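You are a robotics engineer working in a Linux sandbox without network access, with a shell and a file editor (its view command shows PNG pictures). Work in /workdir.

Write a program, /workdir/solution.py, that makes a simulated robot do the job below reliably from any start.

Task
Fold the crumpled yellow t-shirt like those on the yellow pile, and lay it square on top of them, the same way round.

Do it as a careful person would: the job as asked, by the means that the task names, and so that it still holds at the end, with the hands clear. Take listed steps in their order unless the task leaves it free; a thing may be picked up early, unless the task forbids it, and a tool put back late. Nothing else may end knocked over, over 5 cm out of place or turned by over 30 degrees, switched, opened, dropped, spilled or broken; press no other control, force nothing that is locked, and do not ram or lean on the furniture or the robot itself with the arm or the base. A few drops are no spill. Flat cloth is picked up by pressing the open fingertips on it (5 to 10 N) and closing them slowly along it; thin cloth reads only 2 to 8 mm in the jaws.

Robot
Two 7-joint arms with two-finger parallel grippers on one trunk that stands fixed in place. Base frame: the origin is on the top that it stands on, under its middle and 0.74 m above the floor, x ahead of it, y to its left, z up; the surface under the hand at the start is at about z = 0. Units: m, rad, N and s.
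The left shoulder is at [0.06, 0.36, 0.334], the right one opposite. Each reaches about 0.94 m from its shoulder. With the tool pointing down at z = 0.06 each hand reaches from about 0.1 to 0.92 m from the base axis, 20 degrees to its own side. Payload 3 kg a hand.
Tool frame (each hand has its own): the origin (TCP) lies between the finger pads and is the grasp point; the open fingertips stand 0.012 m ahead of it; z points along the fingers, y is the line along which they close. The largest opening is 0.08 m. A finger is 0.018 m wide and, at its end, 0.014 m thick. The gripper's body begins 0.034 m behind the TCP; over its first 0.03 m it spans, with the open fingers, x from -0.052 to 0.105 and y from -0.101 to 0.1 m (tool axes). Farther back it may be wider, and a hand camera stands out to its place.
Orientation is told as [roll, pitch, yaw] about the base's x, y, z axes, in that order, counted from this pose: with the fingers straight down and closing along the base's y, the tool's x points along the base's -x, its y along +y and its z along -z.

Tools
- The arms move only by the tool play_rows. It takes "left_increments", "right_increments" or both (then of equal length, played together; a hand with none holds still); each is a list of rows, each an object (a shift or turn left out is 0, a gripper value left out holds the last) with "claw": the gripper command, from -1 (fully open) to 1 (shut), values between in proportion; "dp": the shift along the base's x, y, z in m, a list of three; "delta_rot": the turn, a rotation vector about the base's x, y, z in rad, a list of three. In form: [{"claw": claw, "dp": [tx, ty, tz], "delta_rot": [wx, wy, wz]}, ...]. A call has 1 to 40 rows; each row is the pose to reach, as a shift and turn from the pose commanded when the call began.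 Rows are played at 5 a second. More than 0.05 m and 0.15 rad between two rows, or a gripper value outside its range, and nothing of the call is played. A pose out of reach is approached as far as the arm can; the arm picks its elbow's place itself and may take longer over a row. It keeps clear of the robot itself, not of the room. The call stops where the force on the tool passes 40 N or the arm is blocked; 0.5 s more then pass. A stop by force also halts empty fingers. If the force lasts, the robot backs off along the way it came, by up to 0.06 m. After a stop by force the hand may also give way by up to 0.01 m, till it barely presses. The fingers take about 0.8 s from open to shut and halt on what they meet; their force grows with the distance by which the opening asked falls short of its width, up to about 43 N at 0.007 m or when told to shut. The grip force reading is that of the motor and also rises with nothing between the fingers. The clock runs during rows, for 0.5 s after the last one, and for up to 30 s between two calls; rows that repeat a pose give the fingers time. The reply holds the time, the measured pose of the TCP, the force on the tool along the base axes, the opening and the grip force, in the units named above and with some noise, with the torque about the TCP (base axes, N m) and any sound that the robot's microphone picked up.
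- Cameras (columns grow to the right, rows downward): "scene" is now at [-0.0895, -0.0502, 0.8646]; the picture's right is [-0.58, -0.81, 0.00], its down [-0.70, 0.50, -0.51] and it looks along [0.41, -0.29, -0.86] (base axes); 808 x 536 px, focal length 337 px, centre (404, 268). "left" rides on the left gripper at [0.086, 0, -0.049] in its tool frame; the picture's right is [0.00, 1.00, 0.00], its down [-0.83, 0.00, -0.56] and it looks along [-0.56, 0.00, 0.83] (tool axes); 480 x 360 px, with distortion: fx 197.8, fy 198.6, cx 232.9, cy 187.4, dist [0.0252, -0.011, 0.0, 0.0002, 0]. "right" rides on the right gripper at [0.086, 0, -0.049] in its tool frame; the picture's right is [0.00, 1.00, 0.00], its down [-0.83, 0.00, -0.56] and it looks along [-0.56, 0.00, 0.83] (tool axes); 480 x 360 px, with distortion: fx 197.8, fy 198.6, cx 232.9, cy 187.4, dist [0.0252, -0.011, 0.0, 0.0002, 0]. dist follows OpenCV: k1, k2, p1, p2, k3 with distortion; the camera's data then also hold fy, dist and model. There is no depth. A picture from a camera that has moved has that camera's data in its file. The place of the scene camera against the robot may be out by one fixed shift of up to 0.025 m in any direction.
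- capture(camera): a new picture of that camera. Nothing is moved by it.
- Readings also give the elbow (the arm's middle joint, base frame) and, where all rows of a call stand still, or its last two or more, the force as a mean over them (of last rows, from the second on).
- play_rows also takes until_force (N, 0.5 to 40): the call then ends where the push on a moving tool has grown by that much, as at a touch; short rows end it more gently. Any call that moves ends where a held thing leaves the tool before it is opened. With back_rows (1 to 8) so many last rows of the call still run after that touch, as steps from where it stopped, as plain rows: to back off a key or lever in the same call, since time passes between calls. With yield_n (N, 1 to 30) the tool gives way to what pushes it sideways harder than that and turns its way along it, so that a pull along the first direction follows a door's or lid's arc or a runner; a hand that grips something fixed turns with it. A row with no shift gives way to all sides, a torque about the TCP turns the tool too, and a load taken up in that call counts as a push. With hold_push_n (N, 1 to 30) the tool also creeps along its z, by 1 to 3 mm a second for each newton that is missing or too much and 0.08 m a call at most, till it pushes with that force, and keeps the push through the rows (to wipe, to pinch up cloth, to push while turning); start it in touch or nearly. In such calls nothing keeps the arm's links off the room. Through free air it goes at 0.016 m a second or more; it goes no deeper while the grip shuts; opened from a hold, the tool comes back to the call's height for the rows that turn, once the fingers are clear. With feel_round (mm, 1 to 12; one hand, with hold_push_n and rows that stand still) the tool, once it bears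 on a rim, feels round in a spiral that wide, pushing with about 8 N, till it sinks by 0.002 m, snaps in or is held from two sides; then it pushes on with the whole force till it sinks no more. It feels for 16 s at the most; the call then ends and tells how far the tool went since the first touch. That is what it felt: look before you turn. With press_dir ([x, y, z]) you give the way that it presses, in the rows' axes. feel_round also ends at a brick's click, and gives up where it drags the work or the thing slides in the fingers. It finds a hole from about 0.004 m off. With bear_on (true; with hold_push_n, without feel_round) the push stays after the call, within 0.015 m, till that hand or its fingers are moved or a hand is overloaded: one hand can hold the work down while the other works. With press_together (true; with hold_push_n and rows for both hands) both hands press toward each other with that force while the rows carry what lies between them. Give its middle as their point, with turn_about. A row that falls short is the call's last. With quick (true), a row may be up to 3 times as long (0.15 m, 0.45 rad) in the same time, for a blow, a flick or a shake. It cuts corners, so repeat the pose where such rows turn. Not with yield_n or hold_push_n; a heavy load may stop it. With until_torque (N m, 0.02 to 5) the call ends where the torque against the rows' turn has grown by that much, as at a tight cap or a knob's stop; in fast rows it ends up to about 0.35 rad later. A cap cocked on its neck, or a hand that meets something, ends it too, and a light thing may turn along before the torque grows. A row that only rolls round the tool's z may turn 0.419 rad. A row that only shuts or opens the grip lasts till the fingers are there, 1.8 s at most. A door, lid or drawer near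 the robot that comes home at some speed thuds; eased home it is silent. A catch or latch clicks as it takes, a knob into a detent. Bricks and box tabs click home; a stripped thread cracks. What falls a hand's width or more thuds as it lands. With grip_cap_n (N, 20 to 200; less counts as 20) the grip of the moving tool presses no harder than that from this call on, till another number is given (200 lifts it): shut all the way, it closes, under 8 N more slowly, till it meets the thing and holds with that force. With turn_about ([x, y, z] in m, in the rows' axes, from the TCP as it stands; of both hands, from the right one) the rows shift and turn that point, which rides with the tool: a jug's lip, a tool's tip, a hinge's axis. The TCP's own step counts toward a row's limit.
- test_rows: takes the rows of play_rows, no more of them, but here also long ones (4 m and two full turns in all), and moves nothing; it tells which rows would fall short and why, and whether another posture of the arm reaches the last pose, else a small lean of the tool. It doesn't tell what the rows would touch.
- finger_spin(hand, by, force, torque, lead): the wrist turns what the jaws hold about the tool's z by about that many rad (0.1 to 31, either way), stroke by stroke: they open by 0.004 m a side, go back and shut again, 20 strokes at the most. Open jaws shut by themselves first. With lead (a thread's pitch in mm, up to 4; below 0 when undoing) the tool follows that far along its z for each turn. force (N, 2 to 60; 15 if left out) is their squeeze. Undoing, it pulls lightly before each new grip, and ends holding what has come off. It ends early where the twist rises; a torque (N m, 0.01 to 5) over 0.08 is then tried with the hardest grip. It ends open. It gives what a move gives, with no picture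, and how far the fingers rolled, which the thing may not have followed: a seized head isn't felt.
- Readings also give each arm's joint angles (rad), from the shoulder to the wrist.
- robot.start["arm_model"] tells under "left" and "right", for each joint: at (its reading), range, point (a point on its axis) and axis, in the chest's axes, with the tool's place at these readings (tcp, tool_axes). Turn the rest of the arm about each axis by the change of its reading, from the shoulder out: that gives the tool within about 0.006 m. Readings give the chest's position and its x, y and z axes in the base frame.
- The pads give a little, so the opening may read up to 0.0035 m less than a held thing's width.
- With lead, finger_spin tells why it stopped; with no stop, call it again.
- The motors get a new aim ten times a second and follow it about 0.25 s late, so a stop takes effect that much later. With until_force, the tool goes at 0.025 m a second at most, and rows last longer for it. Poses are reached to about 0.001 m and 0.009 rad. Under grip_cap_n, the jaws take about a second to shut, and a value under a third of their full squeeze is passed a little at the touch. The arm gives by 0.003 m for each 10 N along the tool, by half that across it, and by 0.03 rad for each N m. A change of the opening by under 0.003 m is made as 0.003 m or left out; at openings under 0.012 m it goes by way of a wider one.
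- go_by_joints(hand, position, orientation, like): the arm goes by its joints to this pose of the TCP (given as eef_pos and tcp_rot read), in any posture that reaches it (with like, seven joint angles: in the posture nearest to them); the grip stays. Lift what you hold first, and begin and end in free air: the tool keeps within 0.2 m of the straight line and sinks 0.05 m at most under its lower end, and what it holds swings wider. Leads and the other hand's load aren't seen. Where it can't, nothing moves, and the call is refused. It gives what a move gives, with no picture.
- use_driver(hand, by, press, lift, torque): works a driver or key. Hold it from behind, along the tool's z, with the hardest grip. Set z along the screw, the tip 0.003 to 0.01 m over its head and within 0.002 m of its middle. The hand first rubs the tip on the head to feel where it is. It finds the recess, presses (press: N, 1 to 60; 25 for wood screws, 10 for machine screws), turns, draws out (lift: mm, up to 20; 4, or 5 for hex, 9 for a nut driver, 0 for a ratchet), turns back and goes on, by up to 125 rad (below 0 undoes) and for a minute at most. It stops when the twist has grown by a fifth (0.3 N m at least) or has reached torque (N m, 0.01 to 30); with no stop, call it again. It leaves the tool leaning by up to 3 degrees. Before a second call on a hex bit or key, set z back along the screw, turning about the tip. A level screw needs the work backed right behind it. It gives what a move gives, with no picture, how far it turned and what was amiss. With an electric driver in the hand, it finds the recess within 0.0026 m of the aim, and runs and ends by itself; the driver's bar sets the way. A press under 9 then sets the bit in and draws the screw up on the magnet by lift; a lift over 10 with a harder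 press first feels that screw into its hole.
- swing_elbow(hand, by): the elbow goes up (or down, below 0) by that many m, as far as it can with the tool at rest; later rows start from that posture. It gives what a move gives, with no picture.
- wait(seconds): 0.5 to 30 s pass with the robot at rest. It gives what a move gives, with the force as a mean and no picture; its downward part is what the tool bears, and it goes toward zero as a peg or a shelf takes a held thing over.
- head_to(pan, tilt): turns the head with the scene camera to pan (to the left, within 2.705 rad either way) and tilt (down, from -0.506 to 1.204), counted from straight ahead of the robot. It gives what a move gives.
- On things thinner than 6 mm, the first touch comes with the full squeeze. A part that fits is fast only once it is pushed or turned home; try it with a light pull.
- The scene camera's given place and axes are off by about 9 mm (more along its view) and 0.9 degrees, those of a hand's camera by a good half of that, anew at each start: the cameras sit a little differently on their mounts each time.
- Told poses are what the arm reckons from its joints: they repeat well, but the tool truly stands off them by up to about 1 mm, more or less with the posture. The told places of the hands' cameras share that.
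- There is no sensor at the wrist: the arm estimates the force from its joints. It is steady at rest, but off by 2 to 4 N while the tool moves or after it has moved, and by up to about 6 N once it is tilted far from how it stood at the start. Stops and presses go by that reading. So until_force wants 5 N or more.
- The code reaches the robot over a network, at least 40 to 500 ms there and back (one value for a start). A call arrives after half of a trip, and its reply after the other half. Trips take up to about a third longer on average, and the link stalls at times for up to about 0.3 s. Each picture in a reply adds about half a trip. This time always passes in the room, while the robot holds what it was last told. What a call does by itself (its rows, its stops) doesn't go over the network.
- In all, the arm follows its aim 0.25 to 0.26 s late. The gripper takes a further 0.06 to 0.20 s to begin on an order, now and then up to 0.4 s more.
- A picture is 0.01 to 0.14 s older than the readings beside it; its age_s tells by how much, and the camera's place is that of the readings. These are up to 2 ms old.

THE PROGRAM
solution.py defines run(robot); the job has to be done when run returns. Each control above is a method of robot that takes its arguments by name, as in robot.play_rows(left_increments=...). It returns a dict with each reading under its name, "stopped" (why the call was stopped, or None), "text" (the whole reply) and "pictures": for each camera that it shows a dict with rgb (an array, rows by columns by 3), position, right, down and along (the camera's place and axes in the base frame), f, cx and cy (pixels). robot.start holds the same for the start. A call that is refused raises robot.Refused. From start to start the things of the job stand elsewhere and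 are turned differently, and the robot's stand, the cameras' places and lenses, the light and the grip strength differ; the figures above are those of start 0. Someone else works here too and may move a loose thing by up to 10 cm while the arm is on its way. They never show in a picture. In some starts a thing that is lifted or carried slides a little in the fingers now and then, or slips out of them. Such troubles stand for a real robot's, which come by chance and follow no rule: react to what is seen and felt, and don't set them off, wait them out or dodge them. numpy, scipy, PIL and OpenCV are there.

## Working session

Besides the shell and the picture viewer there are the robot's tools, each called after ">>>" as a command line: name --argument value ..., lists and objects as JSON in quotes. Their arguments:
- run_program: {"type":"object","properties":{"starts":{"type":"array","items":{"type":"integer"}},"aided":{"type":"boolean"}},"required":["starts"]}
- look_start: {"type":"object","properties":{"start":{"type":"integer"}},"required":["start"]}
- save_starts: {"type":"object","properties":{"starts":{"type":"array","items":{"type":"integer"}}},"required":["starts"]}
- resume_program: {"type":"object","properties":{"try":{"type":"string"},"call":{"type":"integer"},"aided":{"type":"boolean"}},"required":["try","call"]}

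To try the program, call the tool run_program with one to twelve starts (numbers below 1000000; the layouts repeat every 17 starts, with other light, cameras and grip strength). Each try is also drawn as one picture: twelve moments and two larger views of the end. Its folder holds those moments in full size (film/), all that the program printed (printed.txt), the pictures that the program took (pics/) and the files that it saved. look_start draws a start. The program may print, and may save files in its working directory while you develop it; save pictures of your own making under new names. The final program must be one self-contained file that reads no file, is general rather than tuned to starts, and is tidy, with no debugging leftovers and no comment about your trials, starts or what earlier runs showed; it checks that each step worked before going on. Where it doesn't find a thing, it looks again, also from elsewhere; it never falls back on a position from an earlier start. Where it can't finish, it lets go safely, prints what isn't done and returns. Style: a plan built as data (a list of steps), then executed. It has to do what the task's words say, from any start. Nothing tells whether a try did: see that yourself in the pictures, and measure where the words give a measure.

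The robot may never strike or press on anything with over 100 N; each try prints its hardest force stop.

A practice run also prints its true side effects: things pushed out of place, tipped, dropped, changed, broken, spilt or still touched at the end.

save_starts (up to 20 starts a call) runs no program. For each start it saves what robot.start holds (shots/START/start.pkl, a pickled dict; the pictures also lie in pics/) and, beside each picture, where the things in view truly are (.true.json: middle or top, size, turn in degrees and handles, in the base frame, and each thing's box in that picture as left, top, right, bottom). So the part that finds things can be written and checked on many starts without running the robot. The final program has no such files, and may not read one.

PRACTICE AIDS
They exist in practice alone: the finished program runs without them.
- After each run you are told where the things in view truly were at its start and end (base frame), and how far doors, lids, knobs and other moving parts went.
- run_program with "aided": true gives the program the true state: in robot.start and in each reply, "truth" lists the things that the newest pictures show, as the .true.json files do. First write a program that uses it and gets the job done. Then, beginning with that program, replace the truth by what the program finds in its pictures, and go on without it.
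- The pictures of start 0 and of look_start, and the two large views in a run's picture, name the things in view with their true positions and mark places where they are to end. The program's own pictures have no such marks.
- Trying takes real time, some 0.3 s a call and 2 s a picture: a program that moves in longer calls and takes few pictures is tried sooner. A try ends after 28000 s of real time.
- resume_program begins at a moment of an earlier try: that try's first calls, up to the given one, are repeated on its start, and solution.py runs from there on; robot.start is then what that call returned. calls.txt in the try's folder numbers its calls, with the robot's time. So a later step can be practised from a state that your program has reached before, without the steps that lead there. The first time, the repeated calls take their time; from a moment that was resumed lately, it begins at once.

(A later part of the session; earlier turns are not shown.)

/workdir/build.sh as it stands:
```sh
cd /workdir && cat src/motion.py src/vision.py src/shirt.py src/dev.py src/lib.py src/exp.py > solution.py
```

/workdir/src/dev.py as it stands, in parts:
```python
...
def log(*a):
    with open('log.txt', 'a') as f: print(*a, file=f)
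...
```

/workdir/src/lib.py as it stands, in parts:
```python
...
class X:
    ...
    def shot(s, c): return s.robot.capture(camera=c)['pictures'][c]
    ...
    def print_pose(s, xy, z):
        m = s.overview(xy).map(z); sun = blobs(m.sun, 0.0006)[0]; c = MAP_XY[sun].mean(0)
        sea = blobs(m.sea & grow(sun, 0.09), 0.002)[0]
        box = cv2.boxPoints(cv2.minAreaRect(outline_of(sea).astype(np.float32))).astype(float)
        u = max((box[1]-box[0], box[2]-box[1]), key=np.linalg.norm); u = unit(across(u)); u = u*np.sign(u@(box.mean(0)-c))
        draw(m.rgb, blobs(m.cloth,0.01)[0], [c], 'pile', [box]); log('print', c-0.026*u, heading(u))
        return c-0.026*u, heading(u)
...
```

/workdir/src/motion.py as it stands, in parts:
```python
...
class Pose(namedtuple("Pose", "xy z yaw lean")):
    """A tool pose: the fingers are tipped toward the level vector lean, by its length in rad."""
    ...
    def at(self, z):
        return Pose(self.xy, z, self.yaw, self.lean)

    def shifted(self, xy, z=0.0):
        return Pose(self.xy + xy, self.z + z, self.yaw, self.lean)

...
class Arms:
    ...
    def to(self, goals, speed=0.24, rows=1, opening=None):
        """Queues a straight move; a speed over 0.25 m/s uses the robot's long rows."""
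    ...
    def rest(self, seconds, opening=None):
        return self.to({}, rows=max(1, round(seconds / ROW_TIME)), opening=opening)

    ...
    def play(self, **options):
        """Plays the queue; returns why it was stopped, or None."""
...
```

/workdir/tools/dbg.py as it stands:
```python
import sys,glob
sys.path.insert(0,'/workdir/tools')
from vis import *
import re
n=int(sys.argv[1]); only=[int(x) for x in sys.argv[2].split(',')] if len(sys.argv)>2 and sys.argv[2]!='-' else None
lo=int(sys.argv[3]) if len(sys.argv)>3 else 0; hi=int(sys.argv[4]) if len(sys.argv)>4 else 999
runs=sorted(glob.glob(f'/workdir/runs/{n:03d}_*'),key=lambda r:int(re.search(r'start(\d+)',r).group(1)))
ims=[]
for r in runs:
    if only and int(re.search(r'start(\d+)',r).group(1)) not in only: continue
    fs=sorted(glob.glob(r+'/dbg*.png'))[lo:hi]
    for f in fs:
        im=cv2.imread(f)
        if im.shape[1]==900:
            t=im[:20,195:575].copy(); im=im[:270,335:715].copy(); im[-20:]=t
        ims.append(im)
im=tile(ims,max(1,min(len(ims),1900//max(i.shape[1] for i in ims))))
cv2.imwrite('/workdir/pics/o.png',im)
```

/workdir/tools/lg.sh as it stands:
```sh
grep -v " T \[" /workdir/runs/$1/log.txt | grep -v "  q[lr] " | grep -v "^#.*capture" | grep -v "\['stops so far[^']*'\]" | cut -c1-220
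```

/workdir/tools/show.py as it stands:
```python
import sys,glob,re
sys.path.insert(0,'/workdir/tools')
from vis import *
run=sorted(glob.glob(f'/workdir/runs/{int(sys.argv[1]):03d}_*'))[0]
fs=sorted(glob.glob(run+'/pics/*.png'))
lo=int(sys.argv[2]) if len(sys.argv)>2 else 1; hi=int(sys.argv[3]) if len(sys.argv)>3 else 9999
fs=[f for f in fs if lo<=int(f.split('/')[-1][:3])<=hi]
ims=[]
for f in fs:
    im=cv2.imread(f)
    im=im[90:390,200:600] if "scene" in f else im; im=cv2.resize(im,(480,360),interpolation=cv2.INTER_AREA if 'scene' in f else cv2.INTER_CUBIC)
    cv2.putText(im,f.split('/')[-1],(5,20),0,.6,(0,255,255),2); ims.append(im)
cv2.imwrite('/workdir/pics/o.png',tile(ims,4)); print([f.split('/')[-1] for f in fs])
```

```bash
cd /workdir; cat runs/032_start16/printed.txt; cut -c1-400 runs/032_start16/log.txt | grep -v " T \["
```

```text
#1 play_rows  real 2 clock 124.1 
      l [0.3297, 0.4325, 0.1596] [0.002, -0.753, -1.575] F[-2.5, -0.9, 0.3] w0.0799 g0.1
        ql [0.473, -0.469, -1.176, 2.869, 0.234, 0.918, -2.321]
      r [0.3294, 0.2775, 0.1591] [-0.002, -0.3, 1.574] F[-1.2, -1.5, 1.4] w0.0299 g0.2
        qr [0.764, 0.583, 0.415, 1.866, -0.192, 0.471, -0.326]
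      ['stops so far: 1, the hardest at 40 N']
0.355 None
{'stopped': None, 'text': "left hand would fall short: row 18, 19 (row 18: the arm would meet the robot's body; short by 0.003 m and 0.0 rad; no clear posture reaches the last pose from here; it does with the tool turned by [0.0, 0.192, -0.175] rad about the base axes)", 'left hand would fall short': "row 18, 19 (row 18: the arm would meet the robot's body; short by 0.003 m and 0.0 rad; no clear p
PY 0.355 left 0 0.75 0 left hand would fall short: row 18, 19 (row 18: the arm would meet the robot's body; short by 0.003 m and 0.0 rad; no clear posture reaches the last pose from here; it does with the tool turned by [0.0, 0.192, -0.175] rad about the base axes)
PY 0.355 left 0 0.95 0 left hand would fall short: row 18, 19 (row 18: the arm would meet the robot's body; short by 0.004 m and 0.0 rad; no clear posture reaches the last pose from here; it does with the tool turned by [0.0, 0.157, -0.209] rad about the base axes)
PY 0.355 left 0.3 0.75 0 left hand would fall short: row 13, 14, 15, 16, 17, 18, 19 (row 13: joint 4, 7 at its end (1 is at the shoulder); short by 0.004 m and 0.0 rad; no clear posture reaches the last pose from here; it does with the tool turned by [0.052, 0.192, -0.175] rad about the base axes)
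PY 0.355 left 0.3 0.95 0 left hand would fall short: row 19 (row 19: the arm would meet the robot's body; short by 0.006 m and 0.0 rad; no clear posture reaches the last pose from here; it does with the tool turned by [0.07, 0.157, -0.209] rad about the base axes)
PY 0.355 left 0.6 0.75 0 left hand would fall short: row 3, 4, 5, 6, 7, 8, 9, 10, 11, 12, 13, 14, 15, 16, 17, 18, 19 (row 3: joint 4, 7 at its end (1 is at the shoulder); short by 0.007 m and 0.0 rad; no clear posture reaches the last pose from here; it does with the tool turned by [-0.209, 0.0, -0.157] rad about the base axes)
PY 0.355 right 0 0.3 0 right hand would fall short: row 12, 13, 14, 15, 16, 17, 18, 19 (row 12: the arm would meet the robot's body; short by 0.007 m and 0.0 rad; no clear posture reaches the last pose from here; it does with the tool turned by [0.0, 0.506, 0.157] rad about the base axes)
PY 0.355 right 0 0.7 0 right hand would fall short: row 17, 18, 19 (row 17: the arm would meet the robot's body; short by 0.005 m and 0.0 rad; no clear posture reaches the last pose from here; it does with the tool turned by [0.0, 0.192, 0.175] rad about the base axes)
PY 0.355 right 0.3 0.3 0 right hand would fall short: row 10, 11, 12, 13, 14, 15, 16, 17, 18, 19 (row 10: the arm would meet the robot's body; short by 0.008 m and 0.0 rad; no clear posture reaches the last pose from here; it does with the tool turned by [0.314, 0.349, 0.209] rad about the base axes)
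PY 0.355 right 0.3 0.7 0 right hand would fall short: row 16, 17, 18, 19 (row 16: the arm would meet the robot's body; short by 0.007 m and 0.0 rad; no clear posture reaches the last pose from here; it does with the tool turned by [-0.052, 0.192, 0.157] rad about the base axes)
PY 0.355 right 0.6 0.6 0 right hand would fall short: row 14, 15, 16, 17, 18, 19 (row 14: the arm would meet the robot's body; short by 0.005 m and 0.0 rad; no clear posture reaches the last pose from here; it does with the tool turned by [-0.087, 0.209, 0.122] rad about the base axes)
PY 0.355 right 0 0.3 0.4 every row is in reach
PY 0.355 right 0 0.3 -0.4 right hand would fall short: row 7, 8, 9, 10, 11, 12, 13, 14, 15, 16, 17, 18, 19 (row 7: the arm would meet the robot's body; short by 0.004 m and 0.0 rad; no clear posture reaches the last pose from here; it does with the tool turned by [0.192, 0.454, 0.157] rad about the base axes)
PY 0.355 right 0.4 0.3 0.4 right hand would fall short: row 18, 19 (row 18: the arm would meet the robot's body; short by 0.003 m and 0.0 rad; no clear posture reaches the last pose from here; it does with the tool turned by [0.07, 0.227, 0.122] rad about the base axes)
PY 0.355 right 0.4 0.3 -0.4 right hand would fall short: row 2, 3, 4, 5, 6, 7, 8, 9, 10, 11, 12, 13, 14, 15, 16, 17, 18, 19 (row 2: the arm would meet the robot's body; short by 0.018 m and 0.0 rad; no clear posture reaches the last pose from here)
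#2 play_rows  real 10 clock 126.6 
      l [0.3301, 0.5316, 0.1598] [0.004, -0.447, -1.576] F[-0.3, 1.3, -0.8] w0.0799 g0.0
        ql [0.295, -0.382, -1.086, 2.786, 0.0, 0.843, -2.281]
      r [0.3296, 0.3782, 0.1601] [-0.002, -0.3, 1.574] F[0.5, -1.8, 0.0] w0.0299 g0.1
        qr [0.93, 0.845, 0.365, 1.391, -0.237, 0.674, -0.267]
      ['stops so far: 1, the hardest at 40 N']
0.455 None
PY 0.455 left 0 0.45 0 every row is in reach
PY 0.455 left 0 0.65 0 every row is in reach
PY 0.455 left 0.3 0.45 0 left hand would fall short: row 15, 16, 17 (row 15: the arm would meet the other arm; short by 0.005 m and 0.0 rad; another posture of the arm reaches the last pose)
PY 0.455 left 0.3 0.65 0 every row is in reach
PY 0.455 left 0.6 0.45 0 left hand would fall short: row 12, 13, 14, 15, 16, 17, 18, 19 (row 12: joint 4, 7 at its end (1 is at the shoulder); short by 0.006 m and 0.0 rad; another posture of the arm reaches the last pose)
PY 0.455 right 0 0.3 0 right hand would fall short: row 4, 5, 6, 7, 8, 9, 10, 11, 12, 13, 14, 15, 16, 17, 18, 19 (row 4: the arm would meet the robot's body; short by 0.004 m and 0.0 rad; no clear posture reaches the last pose from here)
PY 0.455 right 0 0.7 0 right hand would fall short: row 4, 5, 6, 7, 8, 9, 10, 11, 12, 13, 14, 15, 16, 17, 18, 19 (row 4: the arm would meet the robot's body; short by 0.004 m and 0.0 rad; no clear posture reaches the last pose from here)
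PY 0.455 right 0.3 0.3 0 right hand would fall short: row 2, 3, 4, 5, 6, 7, 8, 9, 10, 11, 12, 13, 14, 15, 16, 17, 18, 19 (row 2: the arm would meet the robot's body; short by 0.022 m and 0.0 rad; no clear posture reaches the last pose from here)
PY 0.455 right 0.3 0.7 0 right hand would fall short: row 2, 3, 4, 5, 6, 7, 8, 9, 10, 11, 12, 13, 14, 15, 16, 17, 18, 19 (row 2: the arm would meet the robot's body; short by 0.009 m and 0.0 rad; no clear posture reaches the last pose from here)
PY 0.455 right 0.6 0.6 0 right hand would fall short: row 2, 3, 4, 5, 6, 7, 8, 9, 10, 11, 12, 13, 14, 15, 16, 17, 18, 19 (row 2: the arm would meet the robot's body; short by 0.029 m and 0.0 rad; no clear posture reaches the last pose from here)
PY 0.455 right 0 0.3 0.4 right hand would fall short: row 6, 7, 8, 9, 10, 11, 12, 13, 14, 15, 16, 17, 18, 19 (row 6: the arm would meet the robot's body; short by 0.004 m and 0.0 rad; no clear posture reaches the last pose from here)
PY 0.455 right 0 0.3 -0.4 right hand would fall short: row 5, 6, 7, 8, 9, 10, 11, 12, 13, 14, 15, 16, 17, 18, 19 (row 5: the arm would meet the robot's body; short by 0.006 m and 0.0 rad; no clear posture reaches the last pose from here)
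PY 0.455 right 0.4 0.3 0.4 right hand would fall short: row 4, 5, 6, 7, 8, 9, 10, 11, 12, 13, 14, 15, 16, 17, 18, 19 (row 4: the arm would meet the robot's body; short by 0.006 m and 0.0 rad; no clear posture reaches the last pose from here)
PY 0.455 right 0.4 0.3 -0.4 right hand would fall short: row 2, 3, 4, 5, 6, 7, 8, 9, 10, 11, 12, 13, 14, 15, 16, 17, 18, 19 (row 2: the arm would meet the other arm; short by 0.029 m and 0.0 rad; no clear posture reaches the last pose from here)
#3 play_rows  real 16 clock 128.9 
      l [0.3296, 0.582, 0.1599] [0.004, -0.298, -1.576] F[-0.1, -2.3, -1.5] w0.0799 g0.0
        ql [0.244, -0.318, -1.075, 2.744, -0.096, 0.771, -2.278]
      r [0.3298, 0.4282, 0.1598] [0.0, -0.501, 1.574] F[0.2, -1.0, -0.6] w0.0299 g0.0
        qr [0.939, 0.967, 0.401, 1.272, -0.225, 0.492, -0.302]
      ['stops so far: 1, the hardest at 40 N']
0.505 None
PY 0.505 left 0 0.3 0 every row is in reach
PY 0.505 left 0 0.5 0 every row is in reach
PY 0.505 left 0.3 0.3 0 every row is in reach
PY 0.505 left 0.3 0.5 0 every row is in reach
PY 0.505 left 0.6 0.3 0 every row is in reach
PY 0.505 right 0 0.5 0 right hand would fall short: row 5, 6, 7, 8, 9, 10, 11, 12, 13, 14, 15, 16, 17, 18, 19 (row 5: the arm would meet the robot's body; short by 0.004 m and 0.0 rad; no clear posture reaches the last pose from here)
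PY 0.505 right 0 0.7 0 right hand would fall short: row 4, 5, 6, 7, 8, 9, 10, 11, 12, 13, 14, 15, 16, 17, 18, 19 (row 4: the arm would meet the robot's body; short by 0.004 m and 0.0 rad; no clear posture reaches the last pose from here)
PY 0.505 right 0.3 0.5 0 right hand would fall short: row 2, 3, 4, 5, 6, 7, 8, 9, 10, 11, 12, 13, 14, 15, 16, 17, 18, 19 (row 2: the arm would meet the robot's body; short by 0.018 m and 0.0 rad; no clear posture reaches the last pose from here)
PY 0.505 right 0.3 0.7 0 right hand would fall short: row 2, 3, 4, 5, 6, 7, 8, 9, 10, 11, 12, 13, 14, 15, 16, 17, 18, 19 (row 2: the arm would meet the robot's body; short by 0.021 m and 0.0 rad; no clear posture reaches the last pose from here)
PY 0.505 right 0.6 0.6 0 right hand would fall short: row 2, 3, 4, 5, 6, 7, 8, 9, 10, 11, 12, 13, 14, 15, 16, 17, 18, 19 (row 2: the arm would meet the robot's body; short by 0.038 m and 0.0 rad; no clear posture reaches the last pose from here)
PY 0.505 right 0 0.5 0.4 right hand would fall short: row 8, 9, 10, 11, 12, 13, 14, 15, 16, 17, 18, 19 (row 8: the arm would meet the robot's body; short by 0.008 m and 0.0 rad; no clear posture reaches the last pose from here)
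PY 0.505 right 0 0.5 -0.4 right hand would fall short: row 7, 8, 9, 10, 11, 12, 13, 14, 15, 16, 17, 18, 19 (row 7: the arm would meet the robot's body; short by 0.003 m and 0.0 rad; no clear posture reaches the last pose from here)
PY 0.505 right 0.4 0.5 0.4 right hand would fall short: row 4, 5, 6, 7, 8, 9, 10, 11, 12, 13, 14, 15, 16, 17, 18, 19 (row 4: the arm would meet the robot's body; short by 0.003 m and 0.0 rad; no clear posture reaches the last pose from here)
PY 0.505 right 0.4 0.5 -0.4 right hand would fall short: row 2, 3, 4, 5, 6, 7, 8, 9, 10, 11, 12, 13, 14, 15, 16, 17, 18, 19 (row 2: the arm would meet the other arm; short by 0.04 m and 0.017 rad; no clear posture reaches the last pose from here)
#4 play_rows  real 23 clock 131.2 
      l [0.3293, 0.6317, 0.1597] [0.004, -0.298, -1.576] F[1.1, -2.0, -1.9] w0.0799 g0.0
        ql [0.358, -0.185, -1.239, 2.623, 0.03, 0.806, -2.454]
      r [0.3295, 0.4783, 0.1598] [0.0, -0.799, 1.569] F[1.4, -1.1, 1.1] w0.0299 g0.1
        qr [0.935, 1.15, 0.496, 1.124, -0.208, 0.206, -0.398]
      ['stops so far: 1, the hardest at 40 N']
0.555 None
PY 0.555 left 0 0.3 0 every row is in reach
PY 0.555 left 0 0.5 0 every row is in reach
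PY 0.555 left 0.3 0.3 0 every row is in reach
PY 0.555 left 0.3 0.5 0 every row is in reach
PY 0.555 left 0.6 0.3 0 every row is in reach
PY 0.555 right 0 0.8 0 right hand would fall short: row 7, 8, 9, 10, 11, 12, 13, 14, 15, 16, 17, 18, 19 (row 7: the arm would meet the robot's body; short by 0.004 m and 0.0 rad; no clear posture reaches the last pose from here)
PY 0.555 right 0 0.7 0 right hand would fall short: row 8, 9, 10, 11, 12, 13, 14, 15, 16, 17, 18, 19 (row 8: the arm would meet the robot's body; short by 0.004 m and 0.0 rad; no clear posture reaches the last pose from here)
PY 0.555 right 0.3 0.8 0 right hand would fall short: row 2, 3, 4, 5, 6, 7, 8, 9, 10, 11, 12, 13, 14, 15, 16, 17, 18, 19 (row 2: the arm would meet the robot's body; short by 0.004 m and 0.0 rad; no clear posture reaches the last pose from here)
PY 0.555 right 0.3 0.7 0 right hand would fall short: row 2, 3, 4, 5, 6, 7, 8, 9, 10, 11, 12, 13, 14, 15, 16, 17, 18, 19 (row 2: the arm would meet the robot's body; short by 0.007 m and 0.0 rad; no clear posture reaches the last pose from here)
PY 0.555 right 0.6 0.6 0 right hand would fall short: row 2, 3, 4, 5, 6, 7, 8, 9, 10, 11, 12, 13, 14, 15, 16, 17, 18, 19 (row 2: the arm would meet the robot's body; short by 0.02 m and 0.0 rad; no clear posture reaches the last pose from here)
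PY 0.555 right 0 0.8 0.4 right hand would fall short: row 11, 12, 13, 14, 15, 16, 17, 18, 19 (row 11: the arm would meet the robot's body; short by 0.005 m and 0.0 rad; no clear posture reaches the last pose from here)
PY 0.555 right 0 0.8 -0.4 right hand would fall short: row 10, 11, 12, 13, 14, 15, 16, 17, 18, 19 (row 10: the arm would meet the robot's body; short by 0.004 m and 0.0 rad; no clear posture reaches the last pose from here)
PY 0.555 right 0.4 0.8 0.4 right hand would fall short: row 7, 8, 9, 10, 11, 12, 13, 14, 15, 16, 17, 18, 19 (row 7: the arm would meet the robot's body; short by 0.003 m and 0.0 rad; no clear posture reaches the last pose from here)
PY 0.555 right 0.4 0.8 -0.4 right hand would fall short: row 2, 3, 4, 5, 6, 7, 8, 9, 10, 11, 12, 13, 14, 15, 16, 17, 18, 19 (row 2: the arm would meet the other arm; short by 0.022 m and 0.0 rad; no clear posture reaches the last pose from here)
```

```bash
cd /workdir; tail -32 runs/031_start16/calls.txt | cut -c1-100; cat > src/exp.py <<'EOF'

def run(robot):
    x = X(robot, '011_start16'); a = x.a; h = 'left'
    c = np.array([0.312, 0.478]); lean = (-0.8, 0)
    for dy, z in ((0.0, 0.079), (-0.03, 0.076)):
        a.to({h: Pose(c+[0.0,dy], 0.12, 0, lean)}, speed=0.4, opening={h: 0.08}).to({h: Pose(c+[-0.015,dy], z, 0, lean)}, speed=0.15).rest(0.2).play(); x.shot(h)
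        a.to({h: Pose(c+[-0.06,dy], z, 0, lean)}, speed=0.08).play(); x.shot(h)
        a.to({h: Pose(c+[-0.115,dy], z, 0, lean)}, speed=0.08).play(); x.shot(h)
        a.to({h: Pose(c+[-0.115,dy], z+0.04, 0, lean)}, speed=0.15)
        x.print_pose(c, 0.06)
EOF
sh build.sh
```

```text
87 150.3 s capture
88 150.4 s capture
89 150.5 s capture
90 156.9 s play_rows
91 157.0 s capture
92 157.1 s capture
93 157.2 s capture
94 164.0 s play_rows
95 164.1 s capture
96 164.2 s capture
97 164.3 s capture
98 166.5 s play_rows
99 166.6 s capture
100 166.7 s capture
101 166.8 s capture
102 169.2 s play_rows
103 169.2 s capture
104 169.3 s capture
105 169.4 s capture
106 171.8 s play_rows
107 171.9 s capture
108 172.0 s capture
109 172.1 s capture
110 173.1 s play_rows
111 173.2 s capture
112 173.3 s capture
113 173.4 s capture
114 177.4 s play_rows
115 177.4 s capture
116 177.6 s capture
117 177.7 s capture
118 177.8 s capture
```

>>> resume_program --try "031_start16" --call 114 --aided true

```text
start 16: the program crashed; ended at 177 s after 1 calls; force stops 4, the hardest at 40 N; side effects: tee pile was pushed out of place; picture: runs/033_start16/film.png
truly, at the start (base frame, m): yellow t-shirt middle [0.262, 0.241, 0.026], its own corners (two of the hem, then the upper outer ends) [[0.245, 0.25, 0.001], [0.271, 0.188, 0.001], [0.288, 0.149, 0.005], [0.207, 0.323, 0.001]], the middle of its top edge [0.247, 0.127, 0.001], 24% lying open; folded yellow t-shirt middle [0.305, 0.655, 0.031], turned 91.0 degrees; folded yellow t-shirt middle [0.295, 0.651, 0.01], turned 89.0 degrees
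truly, at the end (base frame, m): yellow t-shirt middle [0.307, 0.48, 0.053], its own corners (two of the hem, then the upper outer ends) [[0.191, 0.447, 0.041], [0.201, 0.534, 0.056], [0.273, 0.45, 0.049], [0.303, 0.529, 0.055]], the middle of its top edge [0.223, 0.48, 0.071], 28% lying open; folded yellow t-shirt middle [0.316, 0.485, 0.031], turned 92.0 degrees; folded yellow t-shirt middle [0.3, 0.492, 0.01], turned 92.0 degrees
Traceback (most recent call last):
  File "solution.py", line 802, in run
    a.to({h: Pose(c+[0.0,dy], 0.12, 0, lean)}, speed=0.4, opening={h: 0.08}).to({h: Pose(c+[-0.015,dy], z, 0, lean)}, speed=0.15).rest(0.2).play(); x.shot(h)
    ~~~~~~~~~~~~~~~~~~~~~~~~~~~~~~~~~~~~~~~~~~~~~~~~~~~~~~~~~~~~~~~~~~~~~~~~~~~~~~~~~~~~~~~~~~~~~~~~~~~~~~~~~~~~~~~~~~~~~~~~~~~~~~~~~~~~~~~~~~~~^^
  File "solution.py", line 175, in play
    self.state = self.robot.play_rows(**{hand + "_increments": rows[hand] for hand in moving}, **quick, **options)
                 ~~~~~~~~~~~~~~~~~~~~^^^^^^^^^^^^^^^^^^^^^^^^^^^^^^^^^^^^^^^^^^^^^^^^^^^^^^^^^^^^^^^^^^^^^^^^^^^^^
  File "solution.py", line 460, in g
    res = f(**kw); self.n += 1
Refused: row 1 steps farther than a row can; nothing moved
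```

```bash
cd /workdir; sh tools/lg.sh 033_start16; cat runs/033_start16/printed.txt; grep " T \[" runs/033_start16/log.txt | tail -8; python3 tools/show.py 33 1
```

```text
Traceback (most recent call last):
  File "solution.py", line 802, in run
    a.to({h: Pose(c+[0.0,dy], 0.12, 0, lean)}, speed=0.4, opening={h: 0.08}).to({h: Pose(c+[-0.015,dy], z, 0, lean)}, speed=0.15).rest(0.2).play(); x.shot(h)
    ~~~~~~~~~~~~~~~~~~~~~~~~~~~~~~~~~~~~~~~~~~~~~~~~~~~~~~~~~~~~~~~~~~~~~~~~~~~~~~~~~~~~~~~~~~~~~~~~~~~~~~~~~~~~~~~~~~~~~~~~~~~~~~~~~~~~~~~~~~~~^^
  File "solution.py", line 175, in play
    self.state = self.robot.play_rows(**{hand + "_increments": rows[hand] for hand in moving}, **quick, **options)
                 ~~~~~~~~~~~~~~~~~~~~^^^^^^^^^^^^^^^^^^^^^^^^^^^^^^^^^^^^^^^^^^^^^^^^^^^^^^^^^^^^^^^^^^^^^^^^^^^^^
  File "solution.py", line 460, in g
    res = f(**kw); self.n += 1
Refused: row 1 steps farther than a row can; nothing movedgrep: /workdir/runs/033_start16/log.txt: No such file or directory
grep: runs/033_start16/log.txt: No such file or directory
Traceback (most recent call last):
  File "/workdir/tools/show.py", line 13, in <module>
    cv2.imwrite('/workdir/pics/o.png',tile(ims,4)); print([f.split('/')[-1] for f in fs])
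                                      ~~~~^^^^^^^
  File "/workdir/tools/vis.py", line 28, in tile
    h=max(i.shape[0] for i in ims); w=max(i.shape[1] for i in ims)
ValueError: max() iterable argument is empty
```

View /workdir/pics/o.png

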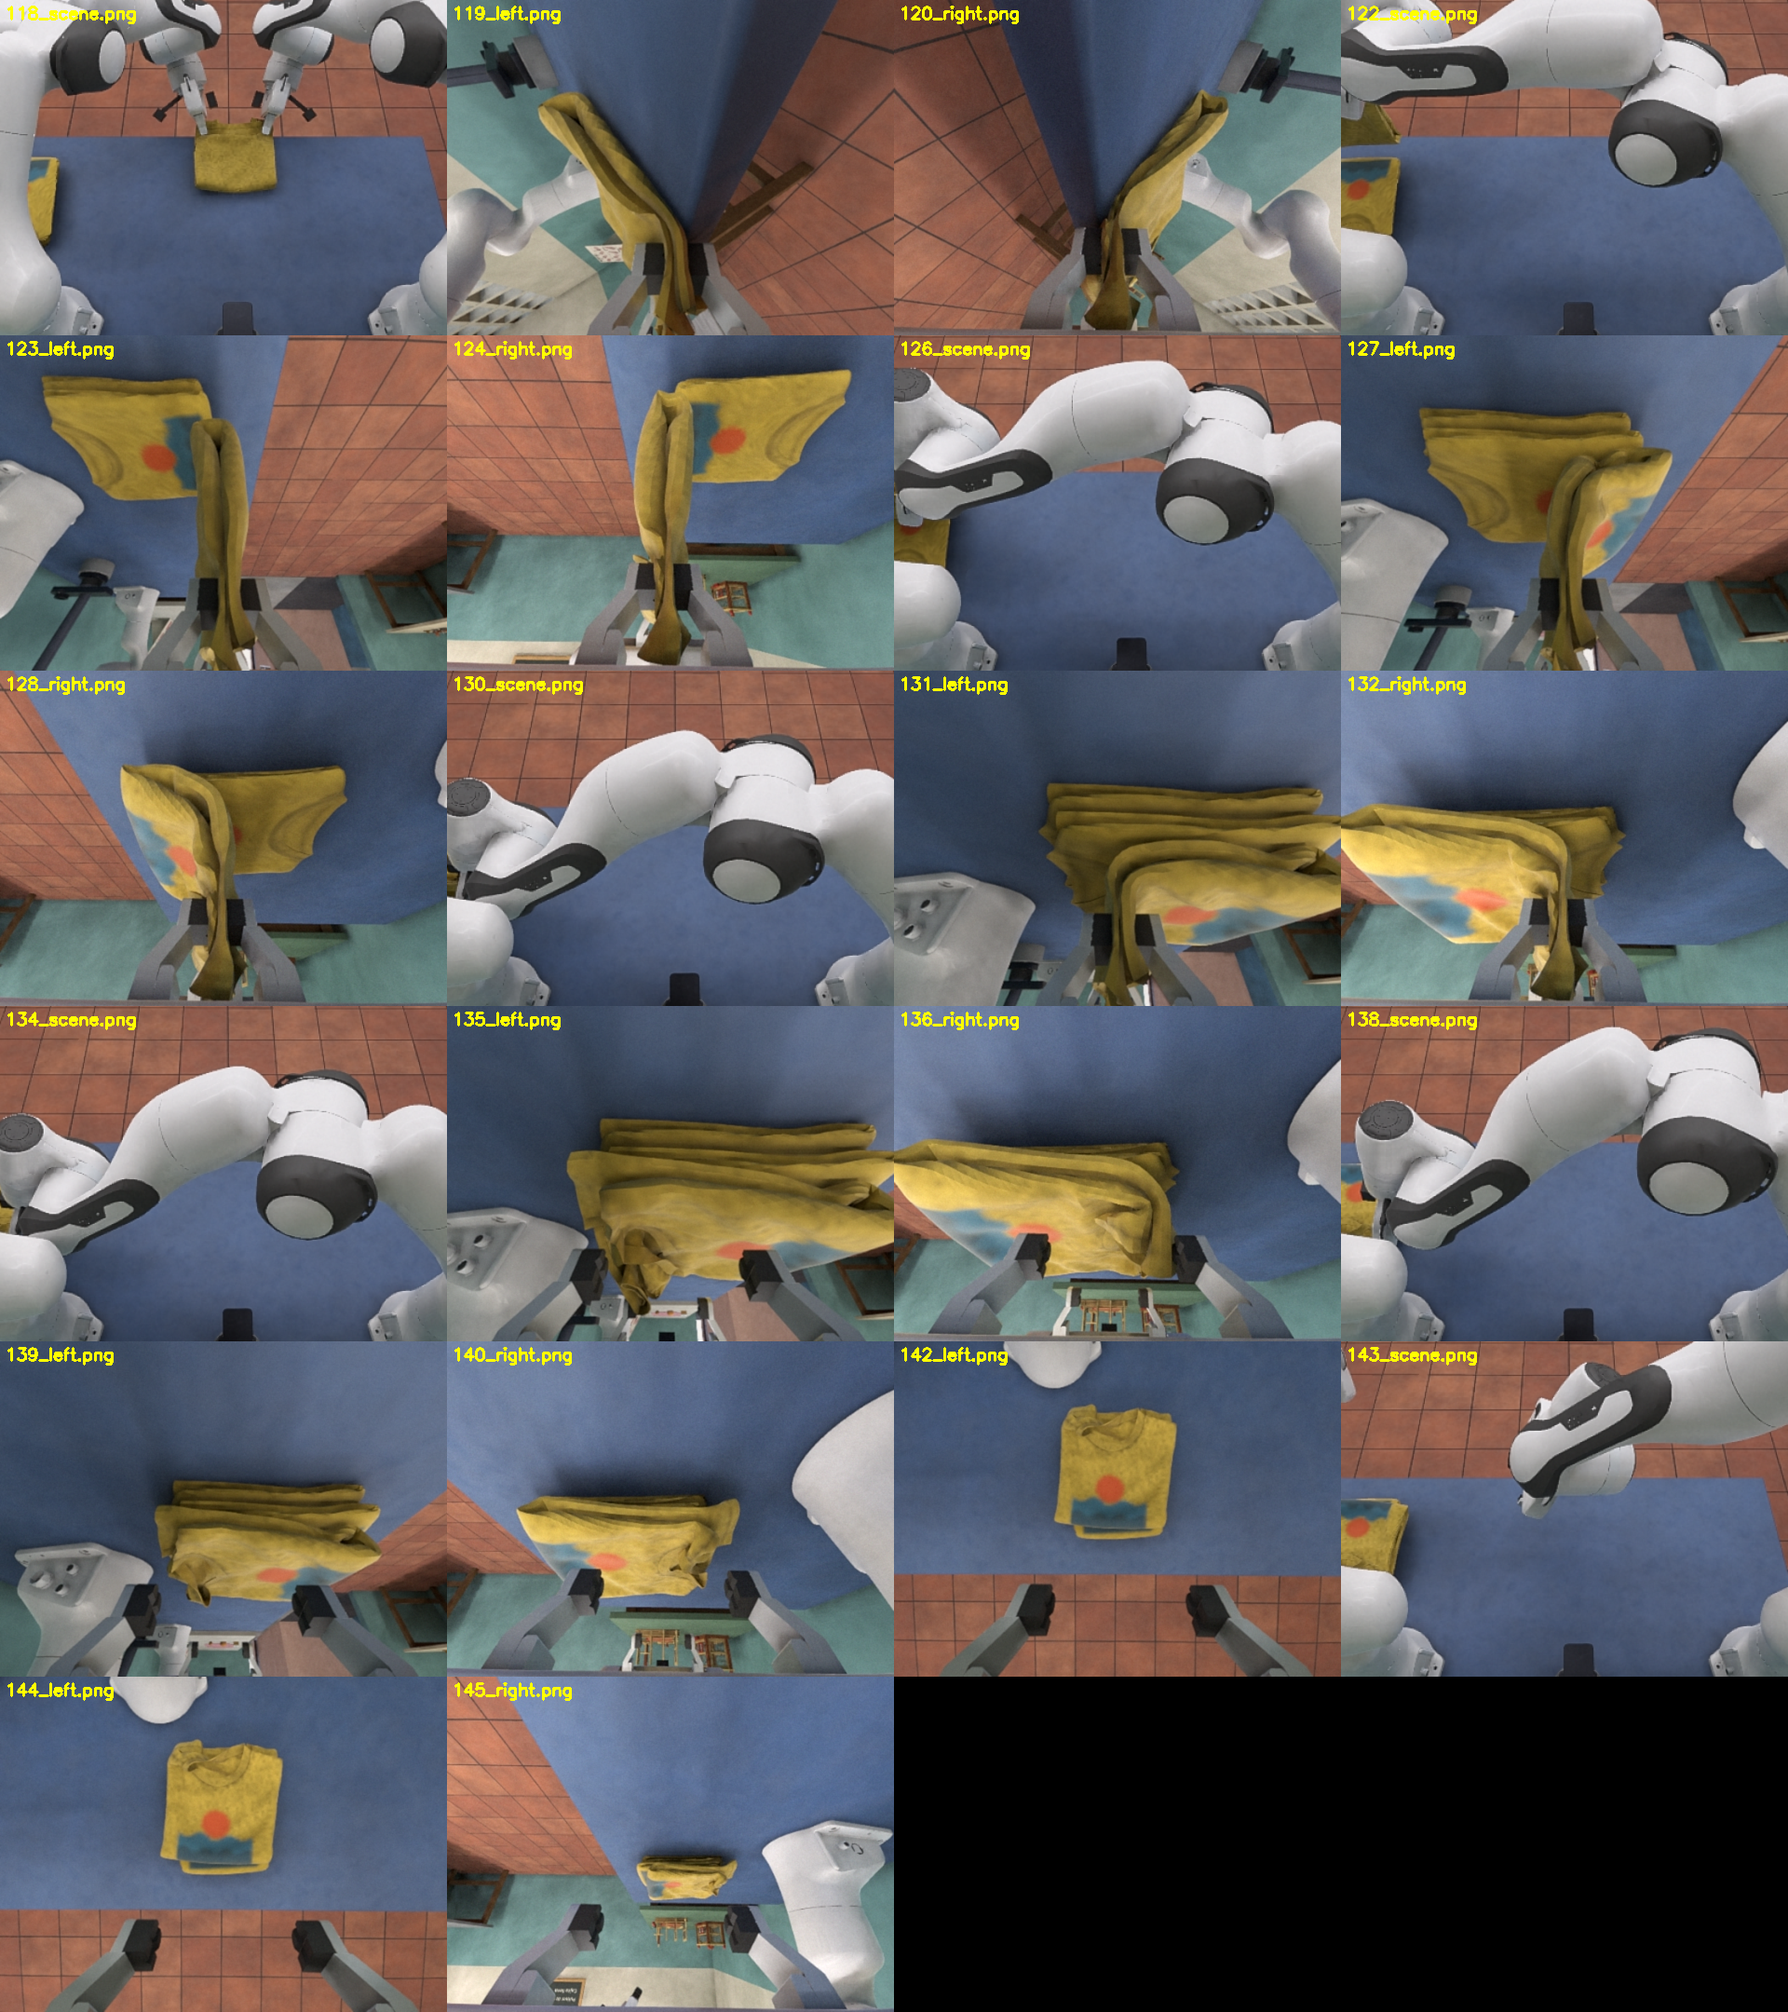

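```bash
cd /workdir; sed -i '/for h in HANDS: s.a.goal\[h\] = Pose(s.a.goal/d' src/lib.py; sh build.sh; sed -i "s#^run=sorted#import os; os.system('rm -f /workdir/pics/o.png')\nrun=sorted#" tools/show.py; sed -i "s#^import re#import re,os; os.system('rm -f /workdir/pics/o.png')#" tools/dbg.py
```

```text
(no output)
```

>>> resume_program --try "031_start16" --call 114 --aided true

```text
start 16: the program ran to its end; ended at 191 s after 16 calls; force stops 0; side effects: tee pile was pushed out of place; picture: runs/034_start16/film.png
truly, at the start (base frame, m): yellow t-shirt middle [0.262, 0.241, 0.026], its own corners (two of the hem, then the upper outer ends) [[0.245, 0.25, 0.001], [0.271, 0.188, 0.001], [0.288, 0.149, 0.005], [0.207, 0.323, 0.001]], the middle of its top edge [0.247, 0.127, 0.001], 24% lying open; folded yellow t-shirt middle [0.305, 0.655, 0.031], turned 91.0 degrees; folded yellow t-shirt middle [0.295, 0.651, 0.01], turned 89.0 degrees
truly, at the end (base frame, m): yellow t-shirt middle [0.306, 0.48, 0.052], its own corners (two of the hem, then the upper outer ends) [[0.191, 0.447, 0.04], [0.2, 0.534, 0.055], [0.272, 0.45, 0.049], [0.303, 0.53, 0.055]], the middle of its top edge [0.2, 0.479, 0.048], 28% lying open; folded yellow t-shirt middle [0.316, 0.485, 0.031], turned 92.0 degrees; folded yellow t-shirt middle [0.3, 0.492, 0.01], turned 92.0 degrees
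```

```bash
cd /workdir; sh tools/lg.sh 034_start16; grep " T \[" runs/034_start16/log.txt | tail -8; python3 tools/show.py 34 1
```

```text
#1 play_rows  real 3 clock 179.1 
      l [0.2972, 0.4783, 0.0793] [0.002, 0.803, -0.005] F[-2.9, 2.1, -0.8] w0.0796 g0.0
#3 play_rows  real 10 clock 180.4 
      l [0.2522, 0.4778, 0.0786] [0.002, 0.803, -0.005] F[-2.5, 1.4, -0.4] w0.0796 g0.1
#5 play_rows  real 17 clock 181.9 
      l [0.1972, 0.4778, 0.0784] [0.002, 0.803, -0.005] F[-2.8, 1.4, 0.1] w0.0796 g0.0
#7 play_rows  real 23 clock 184.0 
      l [0.4118, 0.4787, 0.2996] [-0.002, 0.553, -0.002] F[0.0, 2.5, 0.2] w0.0796 g0.1
print [0.30996123 0.47485832] -0.10673590837373792
#9 play_rows  real 28 clock 185.9 
      l [0.2972, 0.448, 0.0762] [-0.002, 0.801, -0.003] F[-1.9, 1.0, 2.2] w0.0796 g0.0
#11 play_rows  real 35 clock 187.2 
      l [0.2521, 0.4488, 0.0755] [-0.002, 0.801, -0.003] F[-1.3, 3.1, 1.9] w0.0796 g0.1
#13 play_rows  real 41 clock 188.6 
      l [0.1969, 0.4487, 0.0756] [-0.001, 0.817, -0.004] F[-2.6, 1.7, -0.4] w0.0796 g0.0
#15 play_rows  real 48 clock 190.7 
      l [0.4118, 0.4782, 0.2995] [0.004, 0.555, -0.001] F[-1.2, 2.2, -0.2] w0.0796 g0.1
print [0.30818359 0.4747926 ] -0.11065722117389565
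      T [[0.191, 0.447, 0.041], [0.201, 0.534, 0.056], [0.273, 0.45, 0.049], [0.303, 0.53, 0.054]] neck [0.223, 0.48, 0.071] open 0.28 top 0.088
      T [[0.191, 0.447, 0.041], [0.201, 0.534, 0.056], [0.273, 0.45, 0.049], [0.303, 0.53, 0.055]] neck [0.212, 0.479, 0.065] open 0.28 top 0.089
      T [[0.191, 0.447, 0.04], [0.2, 0.534, 0.054], [0.273, 0.45, 0.049], [0.303, 0.53, 0.055]] neck [0.201, 0.479, 0.048] open 0.27 top 0.08
      T [[0.191, 0.447, 0.04], [0.2, 0.534, 0.055], [0.273, 0.45, 0.049], [0.303, 0.53, 0.055]] neck [0.201, 0.478, 0.048] open 0.28 top 0.08
      T [[0.191, 0.447, 0.04], [0.2, 0.534, 0.055], [0.273, 0.45, 0.049], [0.303, 0.53, 0.055]] neck [0.201, 0.478, 0.048] open 0.28 top 0.08
      T [[0.191, 0.447, 0.04], [0.2, 0.534, 0.055], [0.273, 0.45, 0.049], [0.303, 0.53, 0.055]] neck [0.201, 0.478, 0.051] open 0.28 top 0.08
      T [[0.191, 0.447, 0.039], [0.2, 0.534, 0.055], [0.272, 0.45, 0.049], [0.303, 0.53, 0.055]] neck [0.2, 0.479, 0.047] open 0.28 top 0.081
      T [[0.191, 0.447, 0.04], [0.2, 0.534, 0.055], [0.272, 0.45, 0.049], [0.303, 0.53, 0.055]] neck [0.2, 0.479, 0.048] open 0.28 top 0.081
['147_left.png', '149_left.png', '151_left.png', '154_left.png', '156_left.png', '158_left.png', '160_left.png', '162_left.png']
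```

View /workdir/pics/o.png

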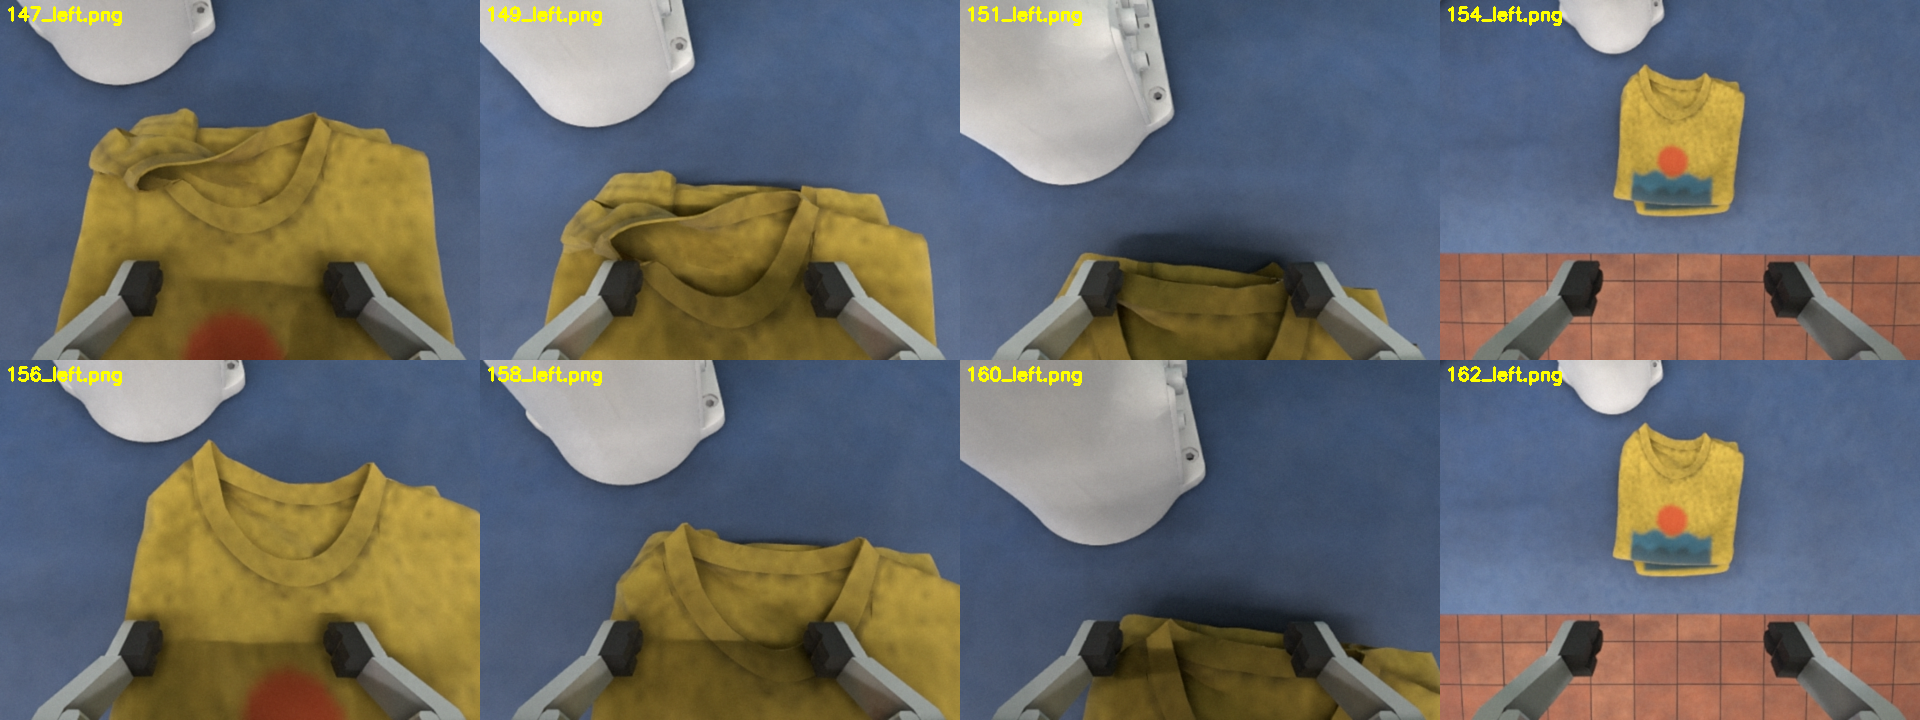

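```bash
cd /workdir; tail -3 runs/034_start16/calls.txt; cat > src/exp.py <<'EOF'

def run(robot):
    x = X(robot, '011_start16'); a = x.a; h = 'left'
    c = np.array([0.308, 0.485]); lean = (-0.3, 0)
    a.to({h: Pose(c, 0.13, 0, lean)}, speed=0.5, opening={h: 0.08}).to({h: Pose(c, 0.09, 0, lean)}, speed=0.2).rest(0.4).play()
    a.to({h: a.goal[h].at(0.05)}, speed=0.05).play(until_force=5)
    a.rest(0.6).play(); x.shot(h)
    for k in range(2):
        a.to({h: a.goal[h].shifted((0,0.08))}, speed=0.05).rest(0.2).play(); x.shot(h)
        log([(t['centre'], t['yaw']) for t in x.robot.truth if 'own_corners' not in t])
    a.to({h: a.goal[h].at(0.13)}, speed=0.15)
    x.print_pose(c+[0,0.16], 0.06)
EOF
sh build.sh
```

```text
128 188.7 s capture
129 190.7 s play_rows
130 190.8 s capture
```

>>> resume_program --try "034_start16" --call 129 --aided true

```text
start 16: the program ran to its end; ended at 203 s after 10 calls; force stops 0; side effects: tee pile was pushed out of place; picture: runs/035_start16/film.png
truly, at the start (base frame, m): yellow t-shirt middle [0.262, 0.241, 0.026], its own corners (two of the hem, then the upper outer ends) [[0.245, 0.25, 0.001], [0.271, 0.188, 0.001], [0.288, 0.149, 0.005], [0.207, 0.323, 0.001]], the middle of its top edge [0.247, 0.127, 0.001], 24% lying open; folded yellow t-shirt middle [0.305, 0.655, 0.031], turned 91.0 degrees; folded yellow t-shirt middle [0.295, 0.651, 0.01], turned 89.0 degrees
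truly, at the end (base frame, m): yellow t-shirt middle [0.305, 0.547, 0.045], its own corners (two of the hem, then the upper outer ends) [[0.198, 0.473, 0.044], [0.202, 0.592, 0.022], [0.269, 0.523, 0.047], [0.305, 0.602, 0.041]], the middle of its top edge [0.203, 0.582, 0.034], 28% lying open; folded yellow t-shirt middle [0.316, 0.485, 0.031], turned 92.0 degrees; folded yellow t-shirt middle [0.3, 0.492, 0.01], turned 92.0 degrees
```

```bash
cd /workdir; sh tools/lg.sh 035_start16; grep " T \[" runs/035_start16/log.txt | tail -8; python3 tools/show.py 35 1
```

```text
#1 play_rows  real 2 clock 192.5 
      l [0.3087, 0.485, 0.0905] [-0.005, 0.298, 0.002] F[-1.5, 0.4, -0.3] w0.0796 g0.1
#2 play_rows  real 9 clock 194.5 stopped in row 5 (left hand): the force on the tool changed by as much as was asked; the commanded pose now lies on the row's line, as far along as the tool got
      l [0.3094, 0.4855, 0.0664] [-0.001, 0.298, 0.003] F[-1.6, -1.3, 3.5] w0.0799 g0.2
      ['stops so far: 5, the hardest at 40 N', "stopped in row 5 (left hand): the force on the tool changed by as much as was asked; the commanded pose now lies on the row's line, as far along as the tool got"]
#3 wait  real 15 clock 195.6 
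      l [0.3093, 0.4856, 0.0663] [-0.001, 0.298, 0.003] F[-1.6, -1.3, 3.7] w0.0799 g0.3
      r [0.3593, 0.0998, 0.1997] [0.0, -0.498, 1.572] F[0.4, -1.6, 0.5] w0.0695 g0.0
#5 play_rows  real 31 clock 198.3 
      l [0.3083, 0.5647, 0.0651] [-0.009, 0.298, 0.001] F[-1.2, -1.6, 1.6] w0.0801 g0.7
[([0.316, 0.485, 0.031], 92.0), ([0.3, 0.492, 0.01], 92.0)]
#7 play_rows  real 46 clock 201.0 
      l [0.3084, 0.6449, 0.0653] [-0.005, 0.298, 0.002] F[-1.0, 0.0, 1.9] w0.0799 g0.2
[([0.3, 0.492, 0.01], 92.0), ([0.316, 0.485, 0.031], 92.0)]
#9 play_rows  real 51 clock 203.0 
      l [0.4069, 0.6442, 0.2991] [-0.007, 0.548, 0.0] F[-3.8, -1.0, 1.3] w0.0796 g0.1
print [0.30500937 0.59856605] -0.42066342624126457
      T [[0.191, 0.447, 0.04], [0.2, 0.534, 0.055], [0.272, 0.45, 0.049], [0.303, 0.53, 0.055]] neck [0.2, 0.479, 0.048] open 0.28 top 0.081
      T [[0.191, 0.447, 0.04], [0.2, 0.534, 0.055], [0.272, 0.45, 0.049], [0.304, 0.526, 0.048]] neck [0.202, 0.48, 0.048] open 0.28 top 0.081
      T [[0.191, 0.447, 0.04], [0.2, 0.534, 0.055], [0.272, 0.45, 0.049], [0.304, 0.526, 0.048]] neck [0.202, 0.48, 0.048] open 0.28 top 0.081
      T [[0.191, 0.45, 0.041], [0.201, 0.542, 0.053], [0.27, 0.467, 0.047], [0.304, 0.545, 0.054]] neck [0.203, 0.519, 0.048] open 0.28 top 0.098
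      T [[0.198, 0.473, 0.044], [0.203, 0.593, 0.022], [0.269, 0.523, 0.047], [0.305, 0.601, 0.039]] neck [0.203, 0.583, 0.034] open 0.28 top 0.109
      T [[0.198, 0.473, 0.044], [0.202, 0.592, 0.022], [0.269, 0.523, 0.047], [0.305, 0.602, 0.041]] neck [0.203, 0.582, 0.034] open 0.28 top 0.105
['167_left.png', '169_left.png', '171_left.png', '173_left.png']
```

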